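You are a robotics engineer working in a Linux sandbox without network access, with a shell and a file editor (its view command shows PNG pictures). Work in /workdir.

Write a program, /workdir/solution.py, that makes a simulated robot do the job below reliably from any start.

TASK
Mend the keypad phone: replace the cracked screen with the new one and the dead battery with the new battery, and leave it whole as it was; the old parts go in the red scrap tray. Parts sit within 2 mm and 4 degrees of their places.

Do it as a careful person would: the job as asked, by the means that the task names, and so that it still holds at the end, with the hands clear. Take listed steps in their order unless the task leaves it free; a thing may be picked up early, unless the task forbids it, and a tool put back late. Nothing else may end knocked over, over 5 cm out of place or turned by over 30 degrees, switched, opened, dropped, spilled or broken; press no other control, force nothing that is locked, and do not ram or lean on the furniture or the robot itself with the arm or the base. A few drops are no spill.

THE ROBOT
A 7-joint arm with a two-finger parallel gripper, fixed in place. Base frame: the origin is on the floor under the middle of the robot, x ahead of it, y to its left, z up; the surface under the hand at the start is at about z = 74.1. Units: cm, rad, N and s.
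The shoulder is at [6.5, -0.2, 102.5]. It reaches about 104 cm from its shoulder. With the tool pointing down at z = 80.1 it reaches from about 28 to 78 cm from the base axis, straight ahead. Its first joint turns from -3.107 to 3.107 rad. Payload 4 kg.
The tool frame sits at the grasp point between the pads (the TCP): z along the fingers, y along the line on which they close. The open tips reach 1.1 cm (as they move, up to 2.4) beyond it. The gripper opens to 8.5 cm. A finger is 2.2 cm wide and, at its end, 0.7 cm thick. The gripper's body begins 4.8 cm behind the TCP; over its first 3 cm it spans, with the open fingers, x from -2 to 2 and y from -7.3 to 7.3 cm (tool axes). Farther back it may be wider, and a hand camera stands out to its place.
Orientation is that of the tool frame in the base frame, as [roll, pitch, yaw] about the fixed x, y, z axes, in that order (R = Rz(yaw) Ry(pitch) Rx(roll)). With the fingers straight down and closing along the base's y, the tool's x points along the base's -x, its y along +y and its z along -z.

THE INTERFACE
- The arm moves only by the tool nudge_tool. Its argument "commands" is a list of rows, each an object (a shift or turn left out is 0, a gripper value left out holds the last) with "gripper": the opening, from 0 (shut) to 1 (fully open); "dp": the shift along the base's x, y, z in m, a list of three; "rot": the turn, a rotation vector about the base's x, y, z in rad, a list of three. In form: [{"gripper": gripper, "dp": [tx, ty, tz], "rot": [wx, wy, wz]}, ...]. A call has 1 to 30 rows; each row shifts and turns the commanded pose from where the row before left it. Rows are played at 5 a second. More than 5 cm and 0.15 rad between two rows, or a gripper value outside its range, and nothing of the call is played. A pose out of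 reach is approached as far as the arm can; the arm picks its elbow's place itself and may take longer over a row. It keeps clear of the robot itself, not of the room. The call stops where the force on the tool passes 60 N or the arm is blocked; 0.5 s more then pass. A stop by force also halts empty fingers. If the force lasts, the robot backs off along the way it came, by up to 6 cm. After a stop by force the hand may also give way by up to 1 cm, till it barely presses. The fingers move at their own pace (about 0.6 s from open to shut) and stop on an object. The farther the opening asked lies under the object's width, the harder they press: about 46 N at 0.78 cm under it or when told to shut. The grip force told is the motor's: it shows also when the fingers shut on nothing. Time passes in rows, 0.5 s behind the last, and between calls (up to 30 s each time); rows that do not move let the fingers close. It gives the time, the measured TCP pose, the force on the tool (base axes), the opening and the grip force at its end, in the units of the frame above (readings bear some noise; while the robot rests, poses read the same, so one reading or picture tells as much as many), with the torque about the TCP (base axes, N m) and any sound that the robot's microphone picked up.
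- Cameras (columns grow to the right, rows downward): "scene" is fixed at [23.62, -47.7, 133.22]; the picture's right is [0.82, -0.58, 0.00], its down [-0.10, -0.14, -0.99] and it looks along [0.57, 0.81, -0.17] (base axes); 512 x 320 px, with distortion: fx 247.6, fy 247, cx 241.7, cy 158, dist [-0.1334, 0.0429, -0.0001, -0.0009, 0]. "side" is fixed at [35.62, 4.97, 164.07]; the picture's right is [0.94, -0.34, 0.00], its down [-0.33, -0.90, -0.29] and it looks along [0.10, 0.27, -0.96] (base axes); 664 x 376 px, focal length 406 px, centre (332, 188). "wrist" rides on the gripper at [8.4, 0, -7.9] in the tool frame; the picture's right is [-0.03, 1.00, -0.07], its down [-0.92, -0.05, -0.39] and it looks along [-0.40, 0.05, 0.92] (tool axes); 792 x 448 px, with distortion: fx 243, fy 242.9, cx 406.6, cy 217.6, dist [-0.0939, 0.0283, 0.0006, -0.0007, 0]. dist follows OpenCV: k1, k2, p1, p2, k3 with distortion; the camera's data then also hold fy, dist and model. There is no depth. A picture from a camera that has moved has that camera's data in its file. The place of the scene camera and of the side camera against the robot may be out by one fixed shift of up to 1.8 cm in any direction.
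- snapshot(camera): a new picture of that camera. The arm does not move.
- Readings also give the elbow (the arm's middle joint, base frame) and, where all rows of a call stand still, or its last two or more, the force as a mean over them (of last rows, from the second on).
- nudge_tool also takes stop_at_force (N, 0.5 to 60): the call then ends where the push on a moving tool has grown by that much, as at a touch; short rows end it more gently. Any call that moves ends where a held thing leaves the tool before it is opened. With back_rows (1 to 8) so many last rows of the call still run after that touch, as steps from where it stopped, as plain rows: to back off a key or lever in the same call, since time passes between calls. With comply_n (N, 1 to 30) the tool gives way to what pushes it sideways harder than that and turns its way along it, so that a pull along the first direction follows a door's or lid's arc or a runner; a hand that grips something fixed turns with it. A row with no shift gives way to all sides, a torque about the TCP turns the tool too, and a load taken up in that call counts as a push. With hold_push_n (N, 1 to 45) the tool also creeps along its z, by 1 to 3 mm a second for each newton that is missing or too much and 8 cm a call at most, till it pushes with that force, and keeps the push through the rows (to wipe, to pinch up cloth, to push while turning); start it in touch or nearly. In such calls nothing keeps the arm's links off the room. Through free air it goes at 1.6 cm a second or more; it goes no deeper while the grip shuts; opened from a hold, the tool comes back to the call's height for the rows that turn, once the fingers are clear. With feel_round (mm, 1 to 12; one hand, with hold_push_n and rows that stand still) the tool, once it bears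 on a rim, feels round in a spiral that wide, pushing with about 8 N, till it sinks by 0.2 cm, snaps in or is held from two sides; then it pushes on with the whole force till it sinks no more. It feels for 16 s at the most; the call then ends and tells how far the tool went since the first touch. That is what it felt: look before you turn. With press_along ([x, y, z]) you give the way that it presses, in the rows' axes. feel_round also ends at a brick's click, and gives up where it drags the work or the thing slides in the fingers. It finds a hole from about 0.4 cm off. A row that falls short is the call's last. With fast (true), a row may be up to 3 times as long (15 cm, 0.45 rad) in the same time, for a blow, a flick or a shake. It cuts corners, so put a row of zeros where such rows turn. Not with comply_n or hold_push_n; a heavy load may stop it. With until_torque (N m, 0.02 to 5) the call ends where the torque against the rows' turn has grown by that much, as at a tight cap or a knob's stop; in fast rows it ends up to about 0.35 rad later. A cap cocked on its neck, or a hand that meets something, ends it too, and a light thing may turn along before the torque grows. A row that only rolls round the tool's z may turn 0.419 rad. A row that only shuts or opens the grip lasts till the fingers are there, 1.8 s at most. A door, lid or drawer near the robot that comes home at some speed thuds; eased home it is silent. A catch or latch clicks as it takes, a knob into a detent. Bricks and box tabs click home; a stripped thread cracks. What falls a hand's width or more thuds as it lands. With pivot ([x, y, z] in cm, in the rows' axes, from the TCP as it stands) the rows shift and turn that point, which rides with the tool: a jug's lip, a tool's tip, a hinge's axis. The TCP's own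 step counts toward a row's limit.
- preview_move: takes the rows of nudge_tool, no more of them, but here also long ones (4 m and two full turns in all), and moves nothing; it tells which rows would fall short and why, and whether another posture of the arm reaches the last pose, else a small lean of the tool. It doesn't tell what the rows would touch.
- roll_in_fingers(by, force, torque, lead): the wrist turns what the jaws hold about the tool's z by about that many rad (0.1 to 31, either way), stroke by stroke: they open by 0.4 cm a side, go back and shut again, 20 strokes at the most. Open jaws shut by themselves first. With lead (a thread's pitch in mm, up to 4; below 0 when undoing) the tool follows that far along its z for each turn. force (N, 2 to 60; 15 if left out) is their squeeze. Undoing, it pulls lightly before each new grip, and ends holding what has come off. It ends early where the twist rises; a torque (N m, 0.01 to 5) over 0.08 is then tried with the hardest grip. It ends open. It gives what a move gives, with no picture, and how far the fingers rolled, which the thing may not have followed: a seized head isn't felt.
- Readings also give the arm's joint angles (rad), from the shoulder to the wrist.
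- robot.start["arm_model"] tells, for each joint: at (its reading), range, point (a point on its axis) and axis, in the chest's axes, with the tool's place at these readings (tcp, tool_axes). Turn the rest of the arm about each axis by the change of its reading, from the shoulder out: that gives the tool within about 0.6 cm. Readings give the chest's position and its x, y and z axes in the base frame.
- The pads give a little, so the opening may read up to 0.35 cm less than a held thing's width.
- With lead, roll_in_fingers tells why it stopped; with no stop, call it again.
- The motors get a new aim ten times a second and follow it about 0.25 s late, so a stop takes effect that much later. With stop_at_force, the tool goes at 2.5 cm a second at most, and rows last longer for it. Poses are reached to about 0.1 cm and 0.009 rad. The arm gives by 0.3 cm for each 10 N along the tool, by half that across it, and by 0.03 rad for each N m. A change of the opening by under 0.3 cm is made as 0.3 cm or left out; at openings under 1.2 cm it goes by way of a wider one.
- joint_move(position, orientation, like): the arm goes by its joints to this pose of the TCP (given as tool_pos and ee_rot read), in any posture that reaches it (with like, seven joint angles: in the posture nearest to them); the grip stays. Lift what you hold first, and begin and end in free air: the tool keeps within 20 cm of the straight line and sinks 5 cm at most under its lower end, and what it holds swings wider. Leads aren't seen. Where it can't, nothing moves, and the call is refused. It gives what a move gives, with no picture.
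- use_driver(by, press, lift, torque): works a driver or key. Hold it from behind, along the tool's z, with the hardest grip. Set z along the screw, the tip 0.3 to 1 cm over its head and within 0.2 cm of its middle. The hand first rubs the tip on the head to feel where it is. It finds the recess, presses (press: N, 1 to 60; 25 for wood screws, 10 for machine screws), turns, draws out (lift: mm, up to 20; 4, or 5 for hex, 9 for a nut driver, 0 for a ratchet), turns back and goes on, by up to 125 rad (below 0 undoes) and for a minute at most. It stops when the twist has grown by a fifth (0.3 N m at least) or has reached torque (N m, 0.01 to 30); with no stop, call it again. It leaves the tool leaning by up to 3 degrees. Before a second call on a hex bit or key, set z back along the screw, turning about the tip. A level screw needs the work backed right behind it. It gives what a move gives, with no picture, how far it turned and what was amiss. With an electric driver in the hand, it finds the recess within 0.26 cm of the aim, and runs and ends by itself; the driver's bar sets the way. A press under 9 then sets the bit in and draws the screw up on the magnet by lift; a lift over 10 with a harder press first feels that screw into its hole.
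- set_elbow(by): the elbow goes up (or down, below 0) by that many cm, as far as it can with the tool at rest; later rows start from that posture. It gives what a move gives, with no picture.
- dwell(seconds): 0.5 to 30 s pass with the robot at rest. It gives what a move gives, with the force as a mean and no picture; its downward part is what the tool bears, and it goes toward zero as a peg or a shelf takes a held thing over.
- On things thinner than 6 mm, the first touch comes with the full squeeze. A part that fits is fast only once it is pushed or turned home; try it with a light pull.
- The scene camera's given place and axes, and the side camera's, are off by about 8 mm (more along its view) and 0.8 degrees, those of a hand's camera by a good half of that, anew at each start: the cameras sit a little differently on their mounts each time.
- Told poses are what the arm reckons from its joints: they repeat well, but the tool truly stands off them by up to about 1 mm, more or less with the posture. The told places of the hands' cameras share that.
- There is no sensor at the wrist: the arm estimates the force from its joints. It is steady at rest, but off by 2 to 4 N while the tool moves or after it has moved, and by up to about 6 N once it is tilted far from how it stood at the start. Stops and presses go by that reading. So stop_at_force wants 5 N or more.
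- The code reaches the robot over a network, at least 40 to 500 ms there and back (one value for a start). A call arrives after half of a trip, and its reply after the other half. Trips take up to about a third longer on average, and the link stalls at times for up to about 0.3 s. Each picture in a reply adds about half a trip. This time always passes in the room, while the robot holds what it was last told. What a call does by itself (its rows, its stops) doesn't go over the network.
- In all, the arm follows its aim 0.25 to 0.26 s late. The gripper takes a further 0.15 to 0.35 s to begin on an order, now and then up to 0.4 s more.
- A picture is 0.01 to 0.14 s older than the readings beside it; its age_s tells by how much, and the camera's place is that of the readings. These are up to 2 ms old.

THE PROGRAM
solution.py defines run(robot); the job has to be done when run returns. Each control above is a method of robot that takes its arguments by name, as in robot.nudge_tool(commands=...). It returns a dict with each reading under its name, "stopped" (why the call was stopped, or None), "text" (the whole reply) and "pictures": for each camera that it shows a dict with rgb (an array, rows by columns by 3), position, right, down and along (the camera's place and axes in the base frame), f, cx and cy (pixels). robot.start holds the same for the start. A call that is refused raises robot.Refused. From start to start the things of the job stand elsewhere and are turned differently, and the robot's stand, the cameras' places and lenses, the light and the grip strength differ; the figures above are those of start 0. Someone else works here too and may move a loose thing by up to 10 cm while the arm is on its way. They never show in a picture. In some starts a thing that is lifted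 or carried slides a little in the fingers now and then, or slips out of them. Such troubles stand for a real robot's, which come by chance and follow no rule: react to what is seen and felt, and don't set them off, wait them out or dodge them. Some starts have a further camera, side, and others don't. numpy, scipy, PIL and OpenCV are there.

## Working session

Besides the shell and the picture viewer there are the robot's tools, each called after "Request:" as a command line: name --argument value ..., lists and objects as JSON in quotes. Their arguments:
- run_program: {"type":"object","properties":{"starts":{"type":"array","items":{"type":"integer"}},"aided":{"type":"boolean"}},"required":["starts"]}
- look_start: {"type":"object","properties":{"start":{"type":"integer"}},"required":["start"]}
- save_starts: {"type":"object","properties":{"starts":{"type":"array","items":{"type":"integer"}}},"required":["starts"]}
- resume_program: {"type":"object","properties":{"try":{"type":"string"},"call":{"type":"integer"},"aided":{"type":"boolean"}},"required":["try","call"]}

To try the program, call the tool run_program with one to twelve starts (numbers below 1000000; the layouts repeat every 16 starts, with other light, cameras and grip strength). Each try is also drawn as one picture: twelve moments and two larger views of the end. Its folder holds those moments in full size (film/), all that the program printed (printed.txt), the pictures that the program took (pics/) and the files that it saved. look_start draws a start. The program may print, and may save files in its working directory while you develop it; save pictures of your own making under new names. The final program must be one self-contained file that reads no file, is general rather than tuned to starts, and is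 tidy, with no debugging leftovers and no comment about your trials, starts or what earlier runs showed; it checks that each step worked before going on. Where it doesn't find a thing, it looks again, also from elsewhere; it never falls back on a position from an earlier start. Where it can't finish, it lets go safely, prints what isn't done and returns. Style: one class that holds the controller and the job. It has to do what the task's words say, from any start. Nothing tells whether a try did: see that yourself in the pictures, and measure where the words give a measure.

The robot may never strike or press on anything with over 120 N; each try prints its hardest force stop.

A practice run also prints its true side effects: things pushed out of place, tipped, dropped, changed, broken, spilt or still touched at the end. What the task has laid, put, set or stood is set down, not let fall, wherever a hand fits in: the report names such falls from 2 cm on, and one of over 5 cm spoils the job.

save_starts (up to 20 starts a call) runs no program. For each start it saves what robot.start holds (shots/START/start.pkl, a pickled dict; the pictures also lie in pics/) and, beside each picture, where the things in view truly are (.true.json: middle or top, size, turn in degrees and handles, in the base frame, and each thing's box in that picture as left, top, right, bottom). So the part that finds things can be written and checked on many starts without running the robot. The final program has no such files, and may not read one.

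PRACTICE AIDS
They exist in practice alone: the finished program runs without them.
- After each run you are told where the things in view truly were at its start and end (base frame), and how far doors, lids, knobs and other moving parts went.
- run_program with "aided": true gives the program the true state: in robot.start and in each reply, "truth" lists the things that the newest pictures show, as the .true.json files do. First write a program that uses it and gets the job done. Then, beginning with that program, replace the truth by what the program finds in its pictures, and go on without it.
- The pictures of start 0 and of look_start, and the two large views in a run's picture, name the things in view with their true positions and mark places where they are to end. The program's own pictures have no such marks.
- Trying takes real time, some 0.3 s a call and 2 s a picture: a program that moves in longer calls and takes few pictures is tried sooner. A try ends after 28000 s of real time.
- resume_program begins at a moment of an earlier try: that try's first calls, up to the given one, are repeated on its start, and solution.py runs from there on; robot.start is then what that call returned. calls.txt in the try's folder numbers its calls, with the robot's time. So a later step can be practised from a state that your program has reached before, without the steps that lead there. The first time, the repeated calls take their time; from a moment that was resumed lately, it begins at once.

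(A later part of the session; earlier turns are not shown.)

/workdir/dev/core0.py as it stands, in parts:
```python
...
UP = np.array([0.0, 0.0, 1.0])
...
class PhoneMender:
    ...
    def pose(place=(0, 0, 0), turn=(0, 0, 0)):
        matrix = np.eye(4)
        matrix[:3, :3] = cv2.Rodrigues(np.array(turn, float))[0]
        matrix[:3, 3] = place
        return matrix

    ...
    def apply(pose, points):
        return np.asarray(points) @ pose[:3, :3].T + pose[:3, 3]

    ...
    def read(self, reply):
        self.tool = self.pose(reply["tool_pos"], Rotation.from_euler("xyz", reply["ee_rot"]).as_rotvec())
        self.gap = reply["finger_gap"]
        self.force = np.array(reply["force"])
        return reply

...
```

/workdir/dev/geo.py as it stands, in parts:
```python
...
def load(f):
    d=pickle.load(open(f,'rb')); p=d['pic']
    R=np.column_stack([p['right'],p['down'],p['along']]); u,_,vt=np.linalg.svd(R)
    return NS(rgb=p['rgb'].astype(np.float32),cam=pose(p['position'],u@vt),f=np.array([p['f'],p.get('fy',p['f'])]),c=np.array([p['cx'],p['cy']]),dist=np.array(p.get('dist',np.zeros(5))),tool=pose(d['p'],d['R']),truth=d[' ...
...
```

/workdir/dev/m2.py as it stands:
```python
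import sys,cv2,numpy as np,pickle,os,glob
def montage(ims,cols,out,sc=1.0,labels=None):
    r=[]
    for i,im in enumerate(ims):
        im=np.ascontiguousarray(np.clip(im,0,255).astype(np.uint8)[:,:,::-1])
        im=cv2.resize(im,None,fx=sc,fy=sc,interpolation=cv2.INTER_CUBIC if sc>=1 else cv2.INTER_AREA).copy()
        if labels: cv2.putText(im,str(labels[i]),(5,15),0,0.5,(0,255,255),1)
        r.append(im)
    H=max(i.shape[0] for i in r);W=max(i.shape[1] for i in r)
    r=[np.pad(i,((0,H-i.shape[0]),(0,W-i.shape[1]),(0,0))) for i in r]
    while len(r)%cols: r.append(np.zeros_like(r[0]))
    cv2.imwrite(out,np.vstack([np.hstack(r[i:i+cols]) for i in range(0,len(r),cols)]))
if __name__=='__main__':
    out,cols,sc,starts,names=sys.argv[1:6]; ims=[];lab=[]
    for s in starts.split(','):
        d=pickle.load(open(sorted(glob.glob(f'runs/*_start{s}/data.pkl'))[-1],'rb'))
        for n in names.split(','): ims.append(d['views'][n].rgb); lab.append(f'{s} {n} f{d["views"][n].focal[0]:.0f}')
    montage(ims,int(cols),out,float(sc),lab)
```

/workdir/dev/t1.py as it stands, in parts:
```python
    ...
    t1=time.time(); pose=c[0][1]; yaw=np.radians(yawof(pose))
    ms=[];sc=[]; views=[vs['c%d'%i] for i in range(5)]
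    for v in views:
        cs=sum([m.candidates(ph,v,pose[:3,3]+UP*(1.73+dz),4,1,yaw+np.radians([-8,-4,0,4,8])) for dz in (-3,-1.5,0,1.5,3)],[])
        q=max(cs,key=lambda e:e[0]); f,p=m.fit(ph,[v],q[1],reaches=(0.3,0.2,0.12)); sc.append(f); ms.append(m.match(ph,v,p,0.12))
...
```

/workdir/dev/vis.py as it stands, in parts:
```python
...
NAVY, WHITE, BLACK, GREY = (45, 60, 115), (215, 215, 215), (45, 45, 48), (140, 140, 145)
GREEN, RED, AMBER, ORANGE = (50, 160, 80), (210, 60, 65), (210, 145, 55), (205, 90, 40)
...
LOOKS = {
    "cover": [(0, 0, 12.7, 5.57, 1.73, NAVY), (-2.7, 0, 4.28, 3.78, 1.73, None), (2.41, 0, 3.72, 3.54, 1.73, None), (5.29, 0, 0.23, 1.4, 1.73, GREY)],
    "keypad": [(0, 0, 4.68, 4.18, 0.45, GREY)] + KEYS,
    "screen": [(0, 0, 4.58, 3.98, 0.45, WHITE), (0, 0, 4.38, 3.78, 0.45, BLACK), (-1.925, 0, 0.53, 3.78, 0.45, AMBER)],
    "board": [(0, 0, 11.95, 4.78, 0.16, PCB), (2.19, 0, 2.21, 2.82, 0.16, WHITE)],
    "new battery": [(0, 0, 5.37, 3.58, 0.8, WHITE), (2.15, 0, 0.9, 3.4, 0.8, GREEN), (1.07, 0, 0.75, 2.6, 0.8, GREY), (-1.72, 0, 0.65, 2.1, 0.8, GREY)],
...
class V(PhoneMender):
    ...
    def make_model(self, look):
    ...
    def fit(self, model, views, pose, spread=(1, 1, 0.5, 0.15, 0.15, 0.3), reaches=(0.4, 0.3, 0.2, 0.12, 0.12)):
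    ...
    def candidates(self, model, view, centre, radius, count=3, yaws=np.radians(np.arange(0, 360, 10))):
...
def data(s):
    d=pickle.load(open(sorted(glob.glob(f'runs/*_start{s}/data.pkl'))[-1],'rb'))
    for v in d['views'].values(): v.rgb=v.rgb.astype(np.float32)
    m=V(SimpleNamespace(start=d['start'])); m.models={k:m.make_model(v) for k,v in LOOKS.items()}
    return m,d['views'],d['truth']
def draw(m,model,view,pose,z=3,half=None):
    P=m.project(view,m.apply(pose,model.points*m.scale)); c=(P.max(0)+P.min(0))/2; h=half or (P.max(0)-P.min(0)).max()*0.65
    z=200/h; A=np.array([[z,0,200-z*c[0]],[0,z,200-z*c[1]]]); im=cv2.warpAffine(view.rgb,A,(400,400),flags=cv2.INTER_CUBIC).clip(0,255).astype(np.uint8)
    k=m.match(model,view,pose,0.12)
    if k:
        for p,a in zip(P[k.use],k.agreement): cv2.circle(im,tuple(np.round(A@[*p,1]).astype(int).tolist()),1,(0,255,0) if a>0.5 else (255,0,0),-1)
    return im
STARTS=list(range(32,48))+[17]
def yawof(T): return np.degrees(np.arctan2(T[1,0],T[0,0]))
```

```bash
cd /workdir && python3 - <<'EOF'
import re
s=open('dev/t1.py').read()
s=s.replace("views=[vs['c%d'%i] for i in range(5)]","views=[vs[n] for n in 'c0 c1 c2 c3 c4 o L R'.split()]").replace("for dz in (-3,-1.5,0,1.5,3)","for dz in np.array((-2,-1,0,1,2))*0.08*(v.pose[2,3]-pose[2,3])")
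s=s.replace("    cal[s]=","""    for k in m.last[:5]:
        for i,fo,pp,w in zip(k.use,k.found,k.ppc,k.weight):
            if w>0.5: E.setdefault((ph.owners[i],tuple(ph.normals[i][:2].astype(int).tolist())),[]).append(fo/pp)
    cal[s]=""").replace("cal={}","cal={};E={}")
s+="""
for o in sorted({k[0] for k in E}): print(o,np.round(LOOKS['phone'][o][:4],2),[(k[1],round(float(np.median(v)),3)) for k,v in sorted(E.items()) if k[0]==o])
"""
open('dev/t1.py','w').write(s)
EOF
python3 dev/t1.py
```

```text
32 [0.71 0.54 0.5  0.48] [0.78 0.75 0.84 0.81 0.84 0.65 0.69 0.72] f 0.76 [-0.01  0.07 -0.06] -0.1 s 0.984 0.984 [0.28 0.45 0.22] 0.5 1.1
33 [0.74 0.6  0.53 0.51] [0.56 0.8  0.88 0.86 0.65 0.71 0.76 0.76] f 0.80 [ 0.09 -0.06  0.02] 0.3 s 1.002 1.000 [-0.16  0.34  1.26] 0.5 1.1
34 [0.65 0.54 0.48 0.47] [0.89 0.83 0.89 0.86 0.89 0.75 0.8  0.72] f 0.82 [ 0.05 -0.08 -0.06] 0.2 s 1.083 1.079 [-0.84  0.22  0.49] 0.5 1.1
35 [0.59 0.5  0.46 0.45] [0.8  0.73 0.86 0.81 0.84 0.59 0.65 0.69] f 0.74 [-0.01  0.02  0.06] 0.4 s 0.948 0.945 [ 0.09 -0.6  -0.1 ] 0.5 1.1
36 [0.69 0.52 0.47 0.46] [0.79 0.79 0.86 0.8  0.81 0.67 0.69 0.73] f 0.77 [0.07 0.18 0.02] 0.0 s 0.952 0.937 [-0.02  0.25 -0.12] 0.5 1.1
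37 [0.67 0.55 0.49 0.47] [0.79 0.8  0.87 0.85 0.87 0.59 0.77 0.76] f 0.80 [-0.01  0.01  0.03] 0.0 s 1.085 1.087 [-0.14  0.32  0.63] 0.5 1.1
38 [0.72 0.5  0.48 0.44] [0.81 0.75 0.83 0.84 0.81 0.57 0.7  0.72] f 0.77 [ 0.01 -0.04 -0.1 ] 0.1 s 0.984 0.984 [-0.15  0.15 -0.6 ] 0.5 1.0
39 [0.64 0.48 0.46 0.45] [0.6  0.72 0.79 0.78 0.49 0.61 0.63 0.6 ] f 0.70 [ 0.05 -0.03 -0.09] 0.4 s 0.979 0.976 [-0.08 -0.1   0.26] 0.5 1.1
40 [0.72 0.56 0.5  0.49] [0.8  0.79 0.89 0.89 0.87 0.68 0.76 0.77] f 0.79 [0.04 0.07 0.01] -0.0 s 1.062 1.055 [-0.52 -0.09 -0.57] 0.5 1.0
41 [0.66 0.57 0.49 0.46] [0.75 0.72 0.76 0.78 0.7  0.6  0.55 0.53] f 0.69 [ 0.11  0.04 -0.09] 0.0 s 0.972 0.969 [0.03 0.09 0.37] 0.5 1.1
42 [0.68 0.55 0.54 0.49] [0.8  0.8  0.85 0.82 0.72 0.57 0.73 0.72] f 0.77 [0.01 0.02 0.06] 0.3 s 1.089 1.087 [ 0.43 -0.03 -0.48] 0.5 1.1
43 [0.68 0.55 0.52 0.5 ] [0.84 0.78 0.85 0.86 0.85 0.67 0.69 0.71] f 0.78 [ 0.01 -0.1  -0.11] -0.3 s 0.972 0.969 [0.31 0.16 0.75] 0.5 1.1
44 [0.7  0.56 0.53 0.53] [0.58 0.77 0.86 0.82 0.85 0.56 0.72 0.7 ] f 0.78 [-0.01  0.07  0.09] 0.1 s 1.040 1.031 [-0.3   0.41 -0.79] 0.5 1.1
45 [0.73 0.55 0.54 0.48] [0.68 0.68 0.84 0.78 0.83 0.69 0.69 0.71] f 0.75 [0.03 0.05 0.01] 0.2 s 1.089 1.087 [ 0.27  0.28 -0.4 ] 0.5 1.1
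46 [0.65 0.56 0.52 0.52] [0.76 0.68 0.8  0.74 0.77 0.61 0.77 0.55] f 0.69 [-0.1   0.04 -0.08] -0.3 s 0.968 0.969 [-0.24  0.31 -0.32] 0.5 1.1
47 [0.62 0.53 0.52 0.5 ] [0.79 0.74 0.83 0.74 0.8  0.57 0.65 0.63] f 0.72 [ 0.02 -0.04  0.02] 0.0 s 1.020 1.016 [-0.15 -0.41 -0.64] 0.5 1.1
17 [0.73 0.6  0.53 0.45] [0.86 0.8  0.9  0.87 0.89 0.72 0.77 0.77] f 0.79 [ 0.02 -0.03  0.03] 0.3 s 1.002 1.000 [-0.52 -0.    0.02] 0.5 1.1
0 [ 0.    0.   12.7   5.57] [((-1, 0), -0.014), ((0, -1), -0.009), ((0, 1), -0.003), ((1, 0), -0.01)]
1 [-2.7   0.    4.28  3.78] [((-1, 0), 0.06), ((0, -1), 0.048), ((0, 1), 0.042), ((1, 0), 0.032)]
2 [2.41 0.   3.72 3.54] [((-1, 0), -0.018), ((0, -1), 0.0), ((0, 1), -0.004), ((1, 0), 0.033)]
3 [5.29 0.   0.23 1.4 ] [((-1, 0), -0.009), ((0, -1), -0.006), ((0, 1), -0.001), ((1, 0), 0.001)]
4 [-4.37 -1.24  0.74  1.14] [((-1, 0), -0.008), ((0, -1), -0.021), ((0, 1), -0.018), ((1, 0), -0.026)]
5 [-4.37  0.    0.74  1.14] [((-1, 0), -0.008), ((0, -1), -0.032), ((0, 1), -0.034), ((1, 0), -0.025)]
6 [-4.37  1.24  0.74  1.14] [((-1, 0), -0.013), ((0, -1), -0.015), ((0, 1), -0.027), ((1, 0), -0.027)]
7 [-3.54 -1.24  0.74  1.14] [((-1, 0), -0.021), ((0, -1), -0.019), ((0, 1), -0.017), ((1, 0), -0.026)]
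8 [-3.54  0.    0.74  1.14] [((-1, 0), -0.022), ((0, -1), -0.031), ((0, 1), -0.034), ((1, 0), -0.025)]
9 [-3.54  1.24  0.74  1.14] [((-1, 0), -0.023), ((0, -1), -0.014), ((0, 1), -0.024), ((1, 0), -0.026)]
10 [-2.7  -1.24  0.74  1.14] [((-1, 0), -0.02), ((0, -1), -0.019), ((0, 1), -0.017), ((1, 0), -0.027)]
11 [-2.7   0.    0.74  1.14] [((-1, 0), -0.021), ((0, -1), -0.03), ((0, 1), -0.031), ((1, 0), -0.025)]
12 [-2.7   1.24  0.74  1.14] [((-1, 0), -0.021), ((0, -1), -0.018), ((0, 1), -0.026), ((1, 0), -0.027)]
13 [-1.87 -1.24  0.74  1.14] [((-1, 0), -0.017), ((0, -1), -0.017), ((0, 1), -0.018), ((1, 0), -0.027)]
14 [-1.87  0.    0.74  1.14] [((-1, 0), -0.018), ((0, -1), -0.029), ((0, 1), -0.032), ((1, 0), -0.028)]
15 [-1.87  1.24  0.74  1.14] [((-1, 0), -0.016), ((0, -1), -0.013), ((0, 1), -0.026), ((1, 0), -0.029)]
16 [-1.03 -1.24  0.74  1.14] [((-1, 0), -0.013), ((0, -1), -0.015), ((0, 1), -0.015), ((1, 0), -0.006)]
17 [-1.03  0.    0.74  1.14] [((-1, 0), -0.016), ((0, -1), -0.03), ((0, 1), -0.03), ((1, 0), -0.007)]
18 [-1.03  1.24  0.74  1.14] [((-1, 0), -0.014), ((0, -1), -0.009), ((0, 1), -0.024), ((1, 0), -0.007)]
19 [-1.03  1.24  0.37  0.78] [((-1, 0), 0.011), ((0, -1), 0.014), ((0, 1), -0.015), ((1, 0), -0.013)]
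20 [-1.03 -1.24  0.37  0.78] [((-1, 0), 0.011), ((0, -1), -0.007), ((0, 1), 0.005), ((1, 0), -0.015)]
```

View /workdir/tmp/a.png

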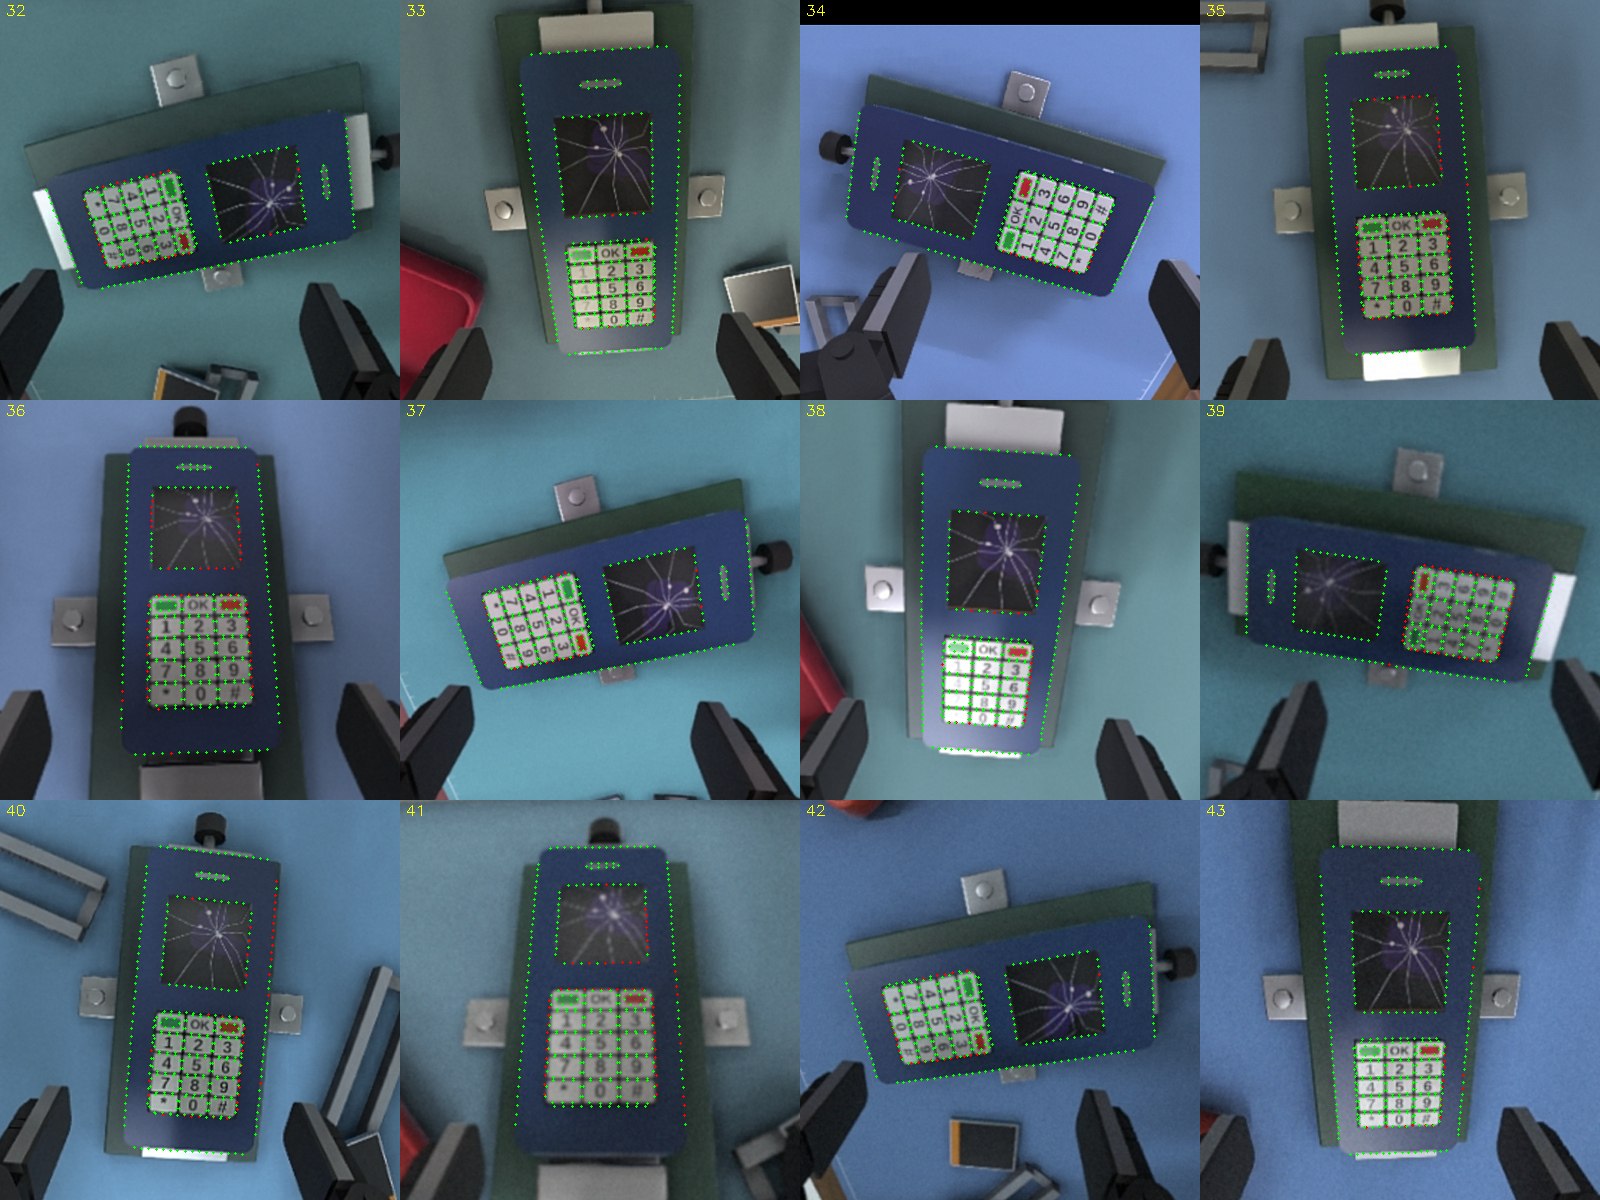

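```bash
cd /workdir && cat > dev/t2.py <<'EOF'
from vis import *
from m2 import montage
import time
np.set_printoptions(precision=2,suppress=True,linewidth=200)
cal=pickle.load(open('tmp/cal.pkl','rb'))
for name,tn,tag,out in [('screen','new screen','s','a'),('new battery','new battery','b','b')]:
  ims=[];lab=[];E={}
  for s in STARTS:
    m,vs,T=data(s); m.camera_fix,m.scale,ph=cal[s]; mat=ph[2,3]-3.2-0.22*m.scale
    M=m.models[name]; C=np.array(T[tn]['centre']); t0=time.time(); txt=''
    for vn in ['o','R']:
        cs=m.candidates(M,vs[vn],np.r_[ph[:2,3],mat+1.2],38,4)
        txt+=' '+vn+' '+' '.join('%s%.2f/%.2f'%('*' if norm(p[:2,3]-C[:2])<1.2 and abs((yawof(p)-90-T[tn]['yaw']+180)%360-180)<20 else '',q,m.fit(M,[vs[vn]],p)[0]) for q,p in cs)
    views=[vs[tag+str(i)] for i in range(3)]
    cs=m.candidates(M,views[0],np.r_[C[:2],mat+1.2],10,2); p=cs[0][1]
    rs=[m.fit(M,views,p@m.pose(turn=t),reaches=(0.6,0.4,0.3,0.2,0.12,0.12)) for t in [(0,0,0),(.25,0,0),(-.25,0,0),(0,.25,0),(0,-.25,0)]]
    f,pose=max(rs,key=lambda e:e[0]); m.fit(M,views,pose,reaches=(0.12,))
    print(s,txt,np.array([c[0] for c in cs]),np.array([r[0] for r in rs]),m.apply(pose,UP*M.size[2]/2*m.scale)-C,'%.1f'%(yawof(pose)-90-T[tn]['yaw']),'tilt %.1f'%np.degrees(np.arccos(pose[2,2])),T[tn]['tilt'])
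    for k in m.last:
        for i,fo,pp,w in zip(k.use,k.found,k.ppc,k.weight):
            if w>0.5: E.setdefault((M.owners[i],tuple(M.normals[i][:2].astype(int).tolist())),[]).append(fo/pp)
    ims.append(draw(m,M,views[s%3],pose)); lab.append(s)
  montage(ims,6,f'tmp/{out}.png',0.7,lab)
  for o in sorted({k[0] for k in E}): print(o,np.round(LOOKS[name][o][:4],2),[(k[1],round(float(np.median(v)),3),round(float(np.std(v)),2)) for k,v in sorted(E.items()) if k[0]==o])
EOF
python3 dev/t2.py
```

```text
32  o *0.80/0.81 0.52/0.34 0.50/0.87 0.48/0.61 R *0.59/0.90 0.53/0.28 0.52/0.24 0.51/0.56 [0.46 0.44] [0.4  0.49 0.54 0.39 0.55] [-0.23  0.37  0.44] 9.0 tilt 30.1 17
33  o *0.71/0.87 0.51/0.75 0.49/0.74 0.48/0.28 R *0.83/0.92 0.49/0.38 0.48/0.41 0.48/0.69 [0.85 0.46] [0.79 0.8  0.79 0.79 0.79] [ 0.06 -0.07 -0.06] -0.4 tilt 19.8 19
34  o *0.69/0.76 0.52/0.55 0.51/0.44 0.50/0.49 R *0.77/0.79 0.53/0.53 0.51/0.49 0.50/0.44 [0.8  0.48] [0.88 0.88 0.88 0.88 0.88] [-0.05 -0.13 -0.07] 2.4 tilt 17.7 15
35  o *0.92/0.90 0.53/0.30 0.51/0.43 0.50/0.35 R *0.92/0.90 0.56/0.41 0.51/0.44 0.50/0.23 [0.92 0.48] [0.75 0.75 0.75 0.75 0.75] [-0.03  0.11 -0.06] 0.4 tilt 6.2 0
36  o *0.76/0.90 0.53/0.36 0.53/0.67 0.52/0.68 R *0.73/0.87 0.57/0.28 0.52/0.20 0.52/0.28 [0.76 0.48] [0.78 0.78 0.78 0.78 0.78] [0.06 0.04 0.12] 3.6 tilt 22.8 19
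37  o *0.89/0.94 0.54/0.52 0.52/0.42 0.52/0.70 R *0.92/0.94 0.55/0.72 0.53/0.38 0.52/0.40 [0.89 0.52] [0.81 0.81 0.81 0.81 0.81] [-0.04  0.04 -0.18] -0.0 tilt 3.6 0
38  o *0.82/0.81 0.51/0.73 0.50/0.71 0.46/0.57 R *0.82/0.90 0.49/0.66 0.48/0.66 0.48/0.58 [0.8  0.44] [0.85 0.85 0.85 0.85 0.85] [-0.01 -0.03 -0.2 ] 0.0 tilt 3.3 0
39  o *0.89/0.84 0.57/0.72 0.56/0.42 0.55/0.46 R *0.92/0.89 0.60/0.73 0.55/0.38 0.54/0.39 [0.91 0.57] [0.77 0.77 0.77 0.77 0.77] [-0.03 -0.   -0.17] -0.6 tilt 7.5 0
40  o 0.53/0.51 0.49/0.50 0.48/0.46 0.47/0.75 R *0.86/0.92 0.52/0.49 0.50/0.53 0.49/0.48 [0.88 0.5 ] [0.84 0.84 0.84 0.84 0.84] [ 0.08  0.2  -0.18] 0.4 tilt 3.7 0
41  o *0.82/0.81 0.49/0.45 0.47/0.39 0.46/0.44 R *0.84/0.91 0.48/0.56 0.48/0.39 0.47/0.40 [0.83 0.46] [0.78 0.78 0.78 0.78 0.78] [ 0.07  0.05 -0.1 ] 0.3 tilt 4.1 0
42  o *0.91/0.90 0.53/0.45 0.50/0.38 0.49/0.72 R *0.92/0.94 0.51/0.76 0.50/0.45 0.50/0.35 [0.88 0.47] [0.82 0.82 0.82 0.82 0.82] [-0.03  0.02 -0.16] 0.4 tilt 4.3 0
43  o *0.75/0.83 0.53/0.52 0.49/0.74 0.48/0.74 R *0.84/0.93 0.51/0.51 0.48/0.60 0.48/0.74 [0.82 0.5 ] [0.86 0.86 0.86 0.86 0.86] [ 0.03 -0.02 -0.18] -0.4 tilt 3.4 0
44  o *0.79/0.86 0.49/0.57 0.47/0.28 0.46/0.37 R *0.83/0.94 0.49/0.24 0.49/0.27 0.48/0.18 [0.81 0.4 ] [0.87 0.87 0.87 0.87 0.87] [0.06 0.06 0.06] -0.7 tilt 3.5 0
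45  o *0.91/0.85 0.50/0.37 0.48/0.40 0.47/0.83 R *0.94/0.93 0.49/0.38 0.49/0.51 0.48/0.60 [0.91 0.48] [0.81 0.81 0.81 0.81 0.81] [ 0.03  0.04 -0.16] -0.2 tilt 4.3 0
46  o *0.83/0.82 0.50/0.42 0.49/0.47 0.48/0.51 R *0.88/0.90 0.55/0.44 0.54/0.43 0.52/0.44 [0.86 0.46] [0.82 0.82 0.82 0.82 0.82] [-0.04  0.03 -0.14] -2.1 tilt 19.1 15
47  o *0.87/0.89 0.46/0.29 0.45/0.50 0.44/0.42 R *0.83/0.86 0.48/0.21 0.46/0.25 0.45/0.37 [0.84 0.47] [0.83 0.83 0.83 0.83 0.83] [-0.02  0.   -0.05] 0.4 tilt 2.5 0
17  o *0.55/0.76 0.55/0.47 0.50/0.40 0.50/0.47 R *0.83/0.88 0.53/0.49 0.52/0.35 0.47/0.36 [0.86 0.49] [0.83 0.84 0.84 0.84 0.83] [ 0.03 -0.01 -0.03] -0.8 tilt 20.5 19
0 [0.   0.   4.58 3.98] [((-1, 0), 0.011, 0.05), ((0, -1), -0.016, 0.06), ((0, 1), -0.034, 0.06), ((1, 0), -0.037, 0.06)]
1 [0.   0.   4.38 3.78] [((0, -1), -0.019, 0.04), ((0, 1), -0.011, 0.07), ((1, 0), -0.007, 0.05)]
2 [-1.92  0.    0.53  3.78] [((-1, 0), -0.022, 0.03), ((0, -1), -0.034, 0.04), ((0, 1), -0.04, 0.07), ((1, 0), 0.001, 0.02)]
32  o *0.66/0.92 0.49/0.12 0.48/0.23 0.47/0.38 R *0.54/0.90 0.49/0.21 0.48/0.38 0.48/0.15 [0.47 0.46] [0.88 0.88 0.88 0.88 0.88] [-0.06  0.06 -0.11] -0.1 tilt 18.7 17
33  o *0.73/0.86 0.56/0.58 0.54/0.63 0.51/0.46 R *0.74/0.88 0.50/0.45 0.50/0.61 0.49/0.57 [0.73 0.48] [0.89 0.89 0.89 0.88 0.89] [-0.   -0.06  0.04] 0.3 tilt 11.3 11
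34  o *0.81/0.89 0.53/0.12 0.52/0.46 0.51/0.44 R *0.86/0.85 0.50/0.32 0.50/0.41 0.48/0.41 [0.86 0.55] [0.86 0.86 0.86 0.86 0.86] [ 0.   -0.07 -0.04] -0.2 tilt 1.7 0
35  o *0.69/0.82 0.49/0.46 0.47/0.39 0.46/0.31 R *0.72/0.84 0.48/0.32 0.47/0.33 0.46/0.55 [0.78 0.48] [0.85 0.85 0.85 0.85 0.85] [-0.    0.04  0.02] -3.7 tilt 21.7 20
36  o *0.84/0.88 0.53/0.41 0.49/0.44 0.49/0.38 R *0.82/0.87 0.51/0.34 0.49/0.43 0.46/0.38 [0.83 0.5 ] [0.84 0.84 0.84 0.84 0.84] [-0.01  0.06  0.07] -0.6 tilt 4.9 0
37  o *0.75/0.90 0.59/0.44 0.53/0.44 0.53/0.62 R *0.77/0.92 0.56/0.39 0.55/0.35 0.55/0.60 [0.66 0.52] [0.86 0.86 0.86 0.86 0.86] [-0.06 -0.05 -0.06] 1.5 tilt 15.8 14
38  o *0.65/0.84 0.50/0.47 0.49/0.23 0.49/0.55 R 0.53/0.31 0.51/0.15 0.49/0.61 0.49/0.29 [0.8  0.53] [0.88 0.88 0.88 0.88 0.88] [-0.12  0.03 -0.13] 0.3 tilt 1.9 0
39  o 0.72/0.84 0.55/0.43 0.50/0.71 0.49/0.43 R 0.74/0.86 0.50/0.68 0.49/0.41 0.49/0.68 [0.75 0.49] [0.86 0.86 0.86 0.86 0.86] [-5.61  4.57 -0.09] 0.6 tilt 3.5 0
40  o *0.84/0.92 0.51/0.54 0.50/0.45 0.50/0.22 R *0.90/0.91 0.53/0.40 0.50/0.46 0.50/0.60 [0.88 0.52] [0.88 0.88 0.88 0.88 0.88] [ 0.08  0.07 -0.1 ] 0.0 tilt 1.1 0
41  o *0.76/0.85 0.51/0.50 0.51/0.52 0.50/0.62 R *0.79/0.87 0.52/0.63 0.50/0.36 0.50/0.44 [0.79 0.51] [0.85 0.85 0.85 0.85 0.85] [ 0.07  0.02 -0.11] -0.9 tilt 14.2 12
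42  o *0.75/0.84 0.47/0.43 0.46/0.51 0.45/0.48 R *0.78/0.87 0.49/0.40 0.48/0.70 0.47/0.60 [0.77 0.49] [0.88 0.88 0.88 0.88 0.88] [-0.09  0.02  0.  ] 0.2 tilt 1.5 0
43  o *0.62/0.55 0.50/0.52 0.49/0.61 0.48/0.59 R *0.66/0.88 0.48/0.66 0.46/0.65 0.46/0.44 [0.74 0.46] [0.85 0.85 0.85 0.85 0.85] [-0.07 -0.04 -0.03] 1.6 tilt 19.4 19
44  o *0.78/0.87 0.58/0.58 0.53/0.55 0.53/0.62 R *0.77/0.89 0.56/0.58 0.56/0.40 0.55/0.54 [0.77 0.57] [0.88 0.88 0.88 0.88 0.88] [-0.01  0.04  0.04] -0.6 tilt 0.9 0
45  o *0.76/0.88 0.51/0.52 0.51/0.49 0.49/0.59 R *0.78/0.90 0.51/0.69 0.50/0.20 0.49/0.32 [0.81 0.5 ] [0.89 0.89 0.89 0.89 0.89] [-0.02 -0.08 -0.01] -1.3 tilt 10.5 9
46  o *0.81/0.87 0.52/0.59 0.51/0.38 0.51/0.63 R *0.83/0.87 0.52/0.41 0.51/0.45 0.50/0.41 [0.81 0.49] [0.85 0.85 0.85 0.85 0.85] [-0.02  0.06 -0.2 ] -0.1 tilt 1.7 0
47  o *0.63/0.89 0.51/0.58 0.49/0.22 0.47/0.26 R *0.62/0.86 0.52/0.40 0.50/0.47 0.45/0.28 [0.74 0.52] [0.86 0.86 0.86 0.86 0.86] [-0.04 -0.06  0.02] -1.3 tilt 15.8 14
17  o *0.80/0.85 0.53/0.56 0.52/0.50 0.48/0.59 R *0.79/0.83 0.50/0.50 0.49/0.64 0.49/0.27 [0.79 0.49] [0.85 0.85 0.85 0.85 0.85] [-0.06  0.    0.06] 0.3 tilt 12.0 11
0 [0.   0.   5.37 3.58] [((-1, 0), -0.027, 0.02), ((0, -1), 0.003, 0.02), ((0, 1), 0.0, 0.02), ((1, 0), 0.038, 0.05)]
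1 [2.15 0.   0.9  3.4 ] [((-1, 0), 0.011, 0.02), ((0, -1), -0.046, 0.03), ((0, 1), -0.043, 0.04), ((1, 0), -0.03, 0.02)]
2 [1.07 0.   0.75 2.6 ] [((-1, 0), -0.01, 0.03), ((0, -1), -0.065, 0.05), ((0, 1), -0.047, 0.03), ((1, 0), 0.009, 0.04)]
3 [-1.72  0.    0.65  2.1 ] [((-1, 0), 0.029, 0.06), ((0, -1), -0.088, 0.03), ((0, 1), -0.01, 0.03), ((1, 0), -0.001, 0.03)]
```

View /workdir/tmp/a.png

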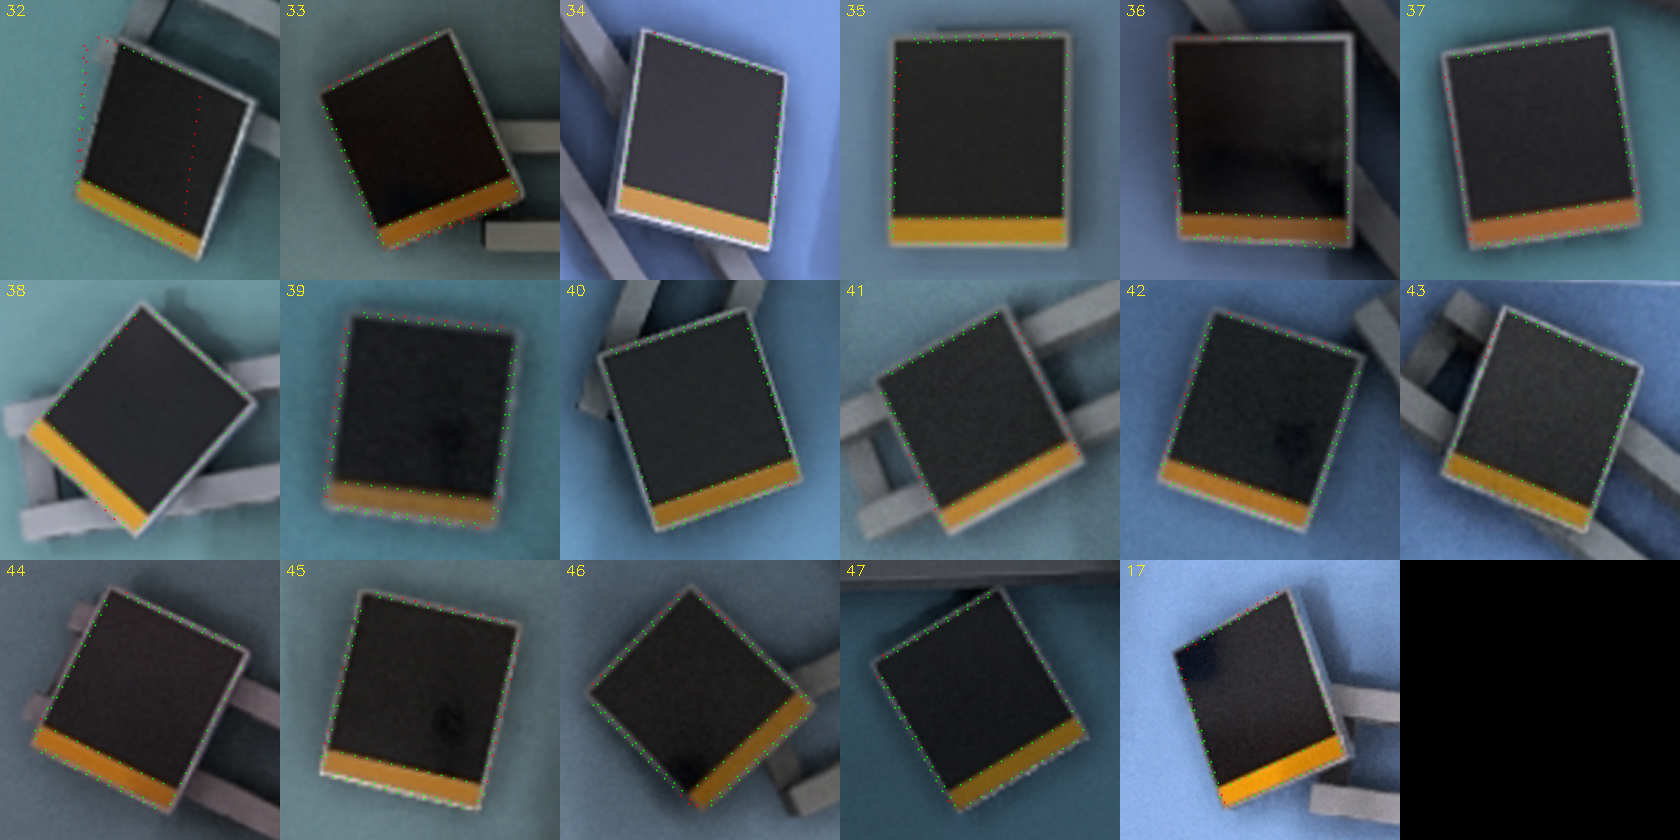

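View /workdir/tmp/b.png

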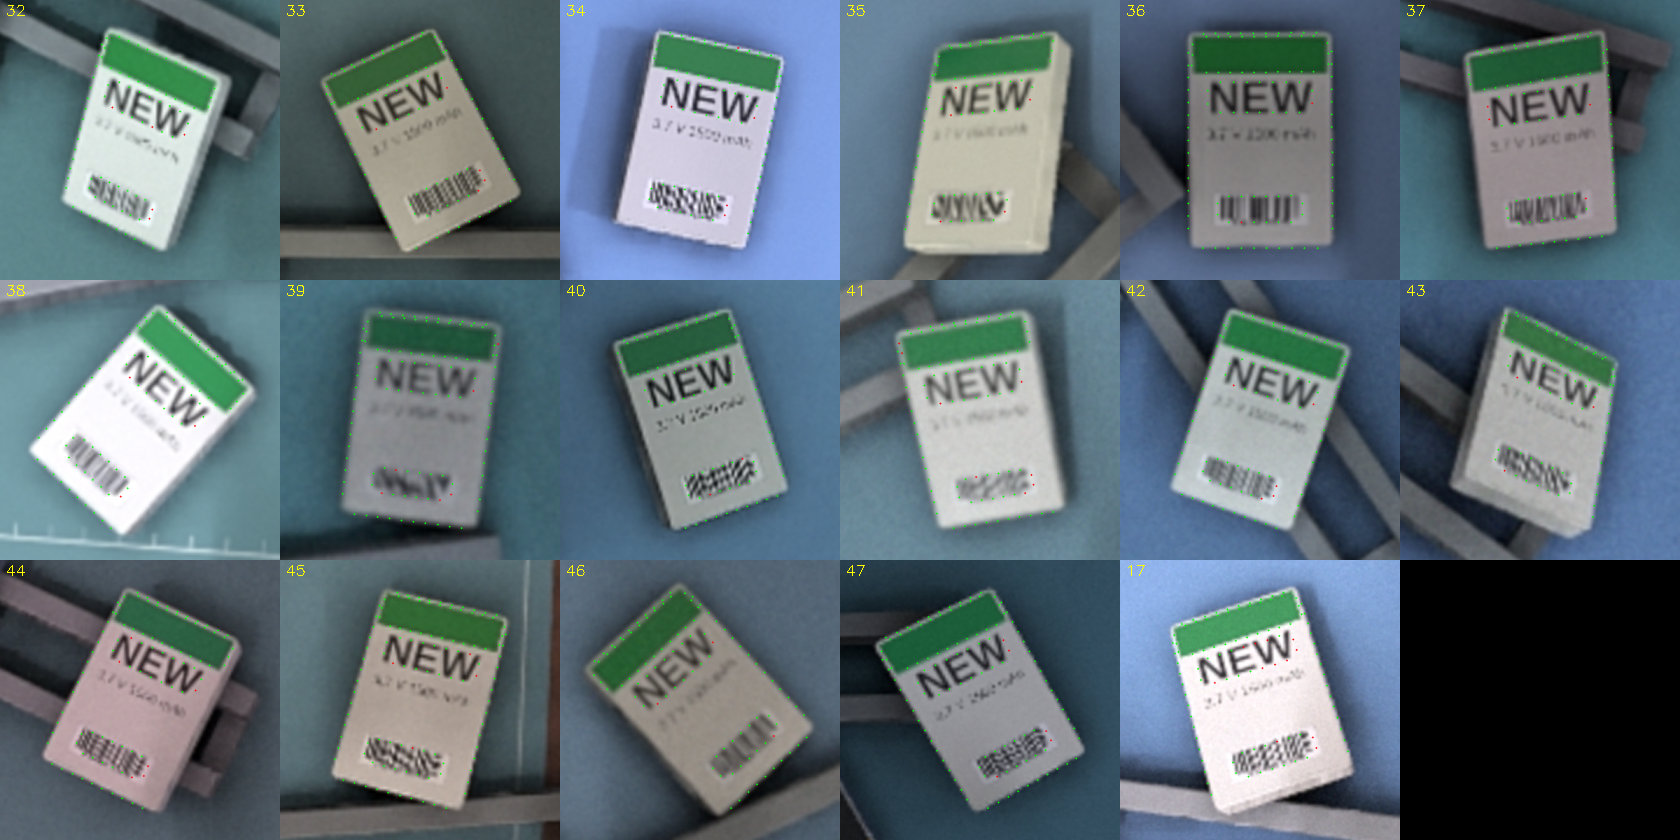

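```bash
cd /workdir && cat > dev/t3.py <<'EOF'
from vis import *
import copy
np.set_printoptions(precision=3,suppress=True,linewidth=200)
cal=pickle.load(open('tmp/cal.pkl','rb'))
def sub(M,keep):
    M=copy.copy(M)
    for k in 'points normals steps rim wall owners'.split(): setattr(M,k,getattr(M,k)[keep])
    return M
D={}
for s in STARTS:
    m,vs,T=data(s); D[s]=(m,{k:v for k,v in vs.items() if k[0] in 'sb'},T)
def test(label,look,tn,tag,sel=None):
    R=[]
    for s in STARTS:
        m,vs,T=D[s]; m.camera_fix,m.scale,ph=cal[s]; t=T[tn]
        if t['tilt']>0 or (s==39 and tag=='b'): continue
        M=m.make_model(look)
        if sel: M=sub(M,sel(M))
        p=m.pose(np.array(t['centre'])-UP*M.size[2]/2*m.scale,UP*np.radians(t['yaw']+90))
        f,q=m.fit(M,[vs[tag+str(i)] for i in range(3)],p); e=inv(p)@q
        R.append(np.r_[e[:3,3],Rotation.from_matrix(e[:3,:3]).as_rotvec(),f,q[2,3]-ph[2,3]+3.2+.22*m.scale])
    R=np.array(R); print(label,R.mean(0)[:7],R.std(0)[:7]); return R
S=LOOKS['screen'];B=LOOKS['new battery']
test('base',S,'new screen','s')
test('norim',S,'new screen','s',lambda M:~M.rim)
for d in (0.04,0.08,0.12):
  for e in (0,0.04):
    S2=[S[0],(0,0,4.38-d,3.78-d,0.45,BLACK),(-1.925+d/4,0,0.53-d/2,3.78-d-e,0.45,AMBER)]
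    R=test('norim shrink %.2f %.2f'%(d,e),S2,'new screen','s',lambda M:~M.rim&~((M.owners==2)&(M.normals[:,1]!=0)&(e>0))&~((M.owners==1)&(M.points[:,0]<-1.6)))
print(R[:,7])
test('bat',B,'new battery','b')
B2=[B[0],(2.13,0,0.88,3.32,0.8,GREEN),(1.08,0,0.75,2.5,0.8,GREY),(-1.72,0.04,0.65,2.0,0.8,GREY)]
test('bat2',B2,'new battery','b')
R=test('bat3',B2,'new battery','b',lambda M:~(M.rim&(M.points[:,0]>1.6)));print(R[:,7])
test('bat4',B2,'new battery','b',lambda M:~(M.rim&(M.points[:,0]>1.6))&(M.owners!=2))
test('bat5',B2,'new battery','b',lambda M:~(M.rim&(M.points[:,0]>1.6))&(M.owners<2))
EOF
python3 dev/t3.py
```

```text
base [ 0.023  0.009 -0.125 -0.021  0.06   0.001  0.816] [0.065 0.04  0.076 0.04  0.018 0.006 0.037]
norim [ 0.034  0.011 -0.058 -0.01   0.043  0.001  0.886] [0.062 0.039 0.071 0.026 0.015 0.006 0.035]
norim shrink 0.04 0.00 [ 0.033  0.01  -0.013 -0.004  0.032  0.001  0.941] [0.062 0.038 0.074 0.01  0.016 0.006 0.026]
norim shrink 0.04 0.04 [ 0.032  0.01  -0.008 -0.004  0.035  0.001  0.945] [0.062 0.038 0.075 0.009 0.017 0.006 0.025]
norim shrink 0.08 0.00 [ 0.035  0.009  0.023 -0.001  0.016  0.001  0.963] [0.062 0.037 0.076 0.003 0.015 0.006 0.017]
norim shrink 0.08 0.04 [ 0.033  0.009  0.027 -0.001  0.018  0.001  0.966] [0.062 0.037 0.076 0.003 0.016 0.006 0.016]
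norim shrink 0.12 0.00 [0.036 0.009 0.059 0.    0.002 0.001 0.953] [0.061 0.037 0.076 0.007 0.012 0.006 0.02 ]
norim shrink 0.12 0.04 [0.035 0.009 0.061 0.    0.003 0.    0.954] [0.061 0.037 0.077 0.007 0.013 0.006 0.02 ]
[0.134 0.038 0.966 0.113 1.103 1.063 0.022 1.096 1.19  0.1   0.131]
bat [-0.008  0.01  -0.052 -0.014  0.007 -0.002  0.87 ] [0.065 0.035 0.091 0.033 0.016 0.006 0.015]
bat2 [ 0.004  0.012 -0.03  -0.01  -0.011 -0.001  0.912] [0.07  0.037 0.093 0.014 0.011 0.006 0.017]
bat3 [-0.004  0.012 -0.034 -0.01  -0.005 -0.     0.92 ] [0.073 0.038 0.091 0.016 0.008 0.006 0.017]
[-0.014  0.125 -0.063 -0.048  0.991  1.071 -0.035]
bat4 [-0.003  0.01  -0.038 -0.009 -0.003 -0.001  0.945] [0.073 0.038 0.09  0.017 0.007 0.005 0.018]
bat5 [ 0.004  0.011 -0.053 -0.007 -0.006  0.     0.972] [0.072 0.04  0.091 0.019 0.008 0.006 0.015]
```

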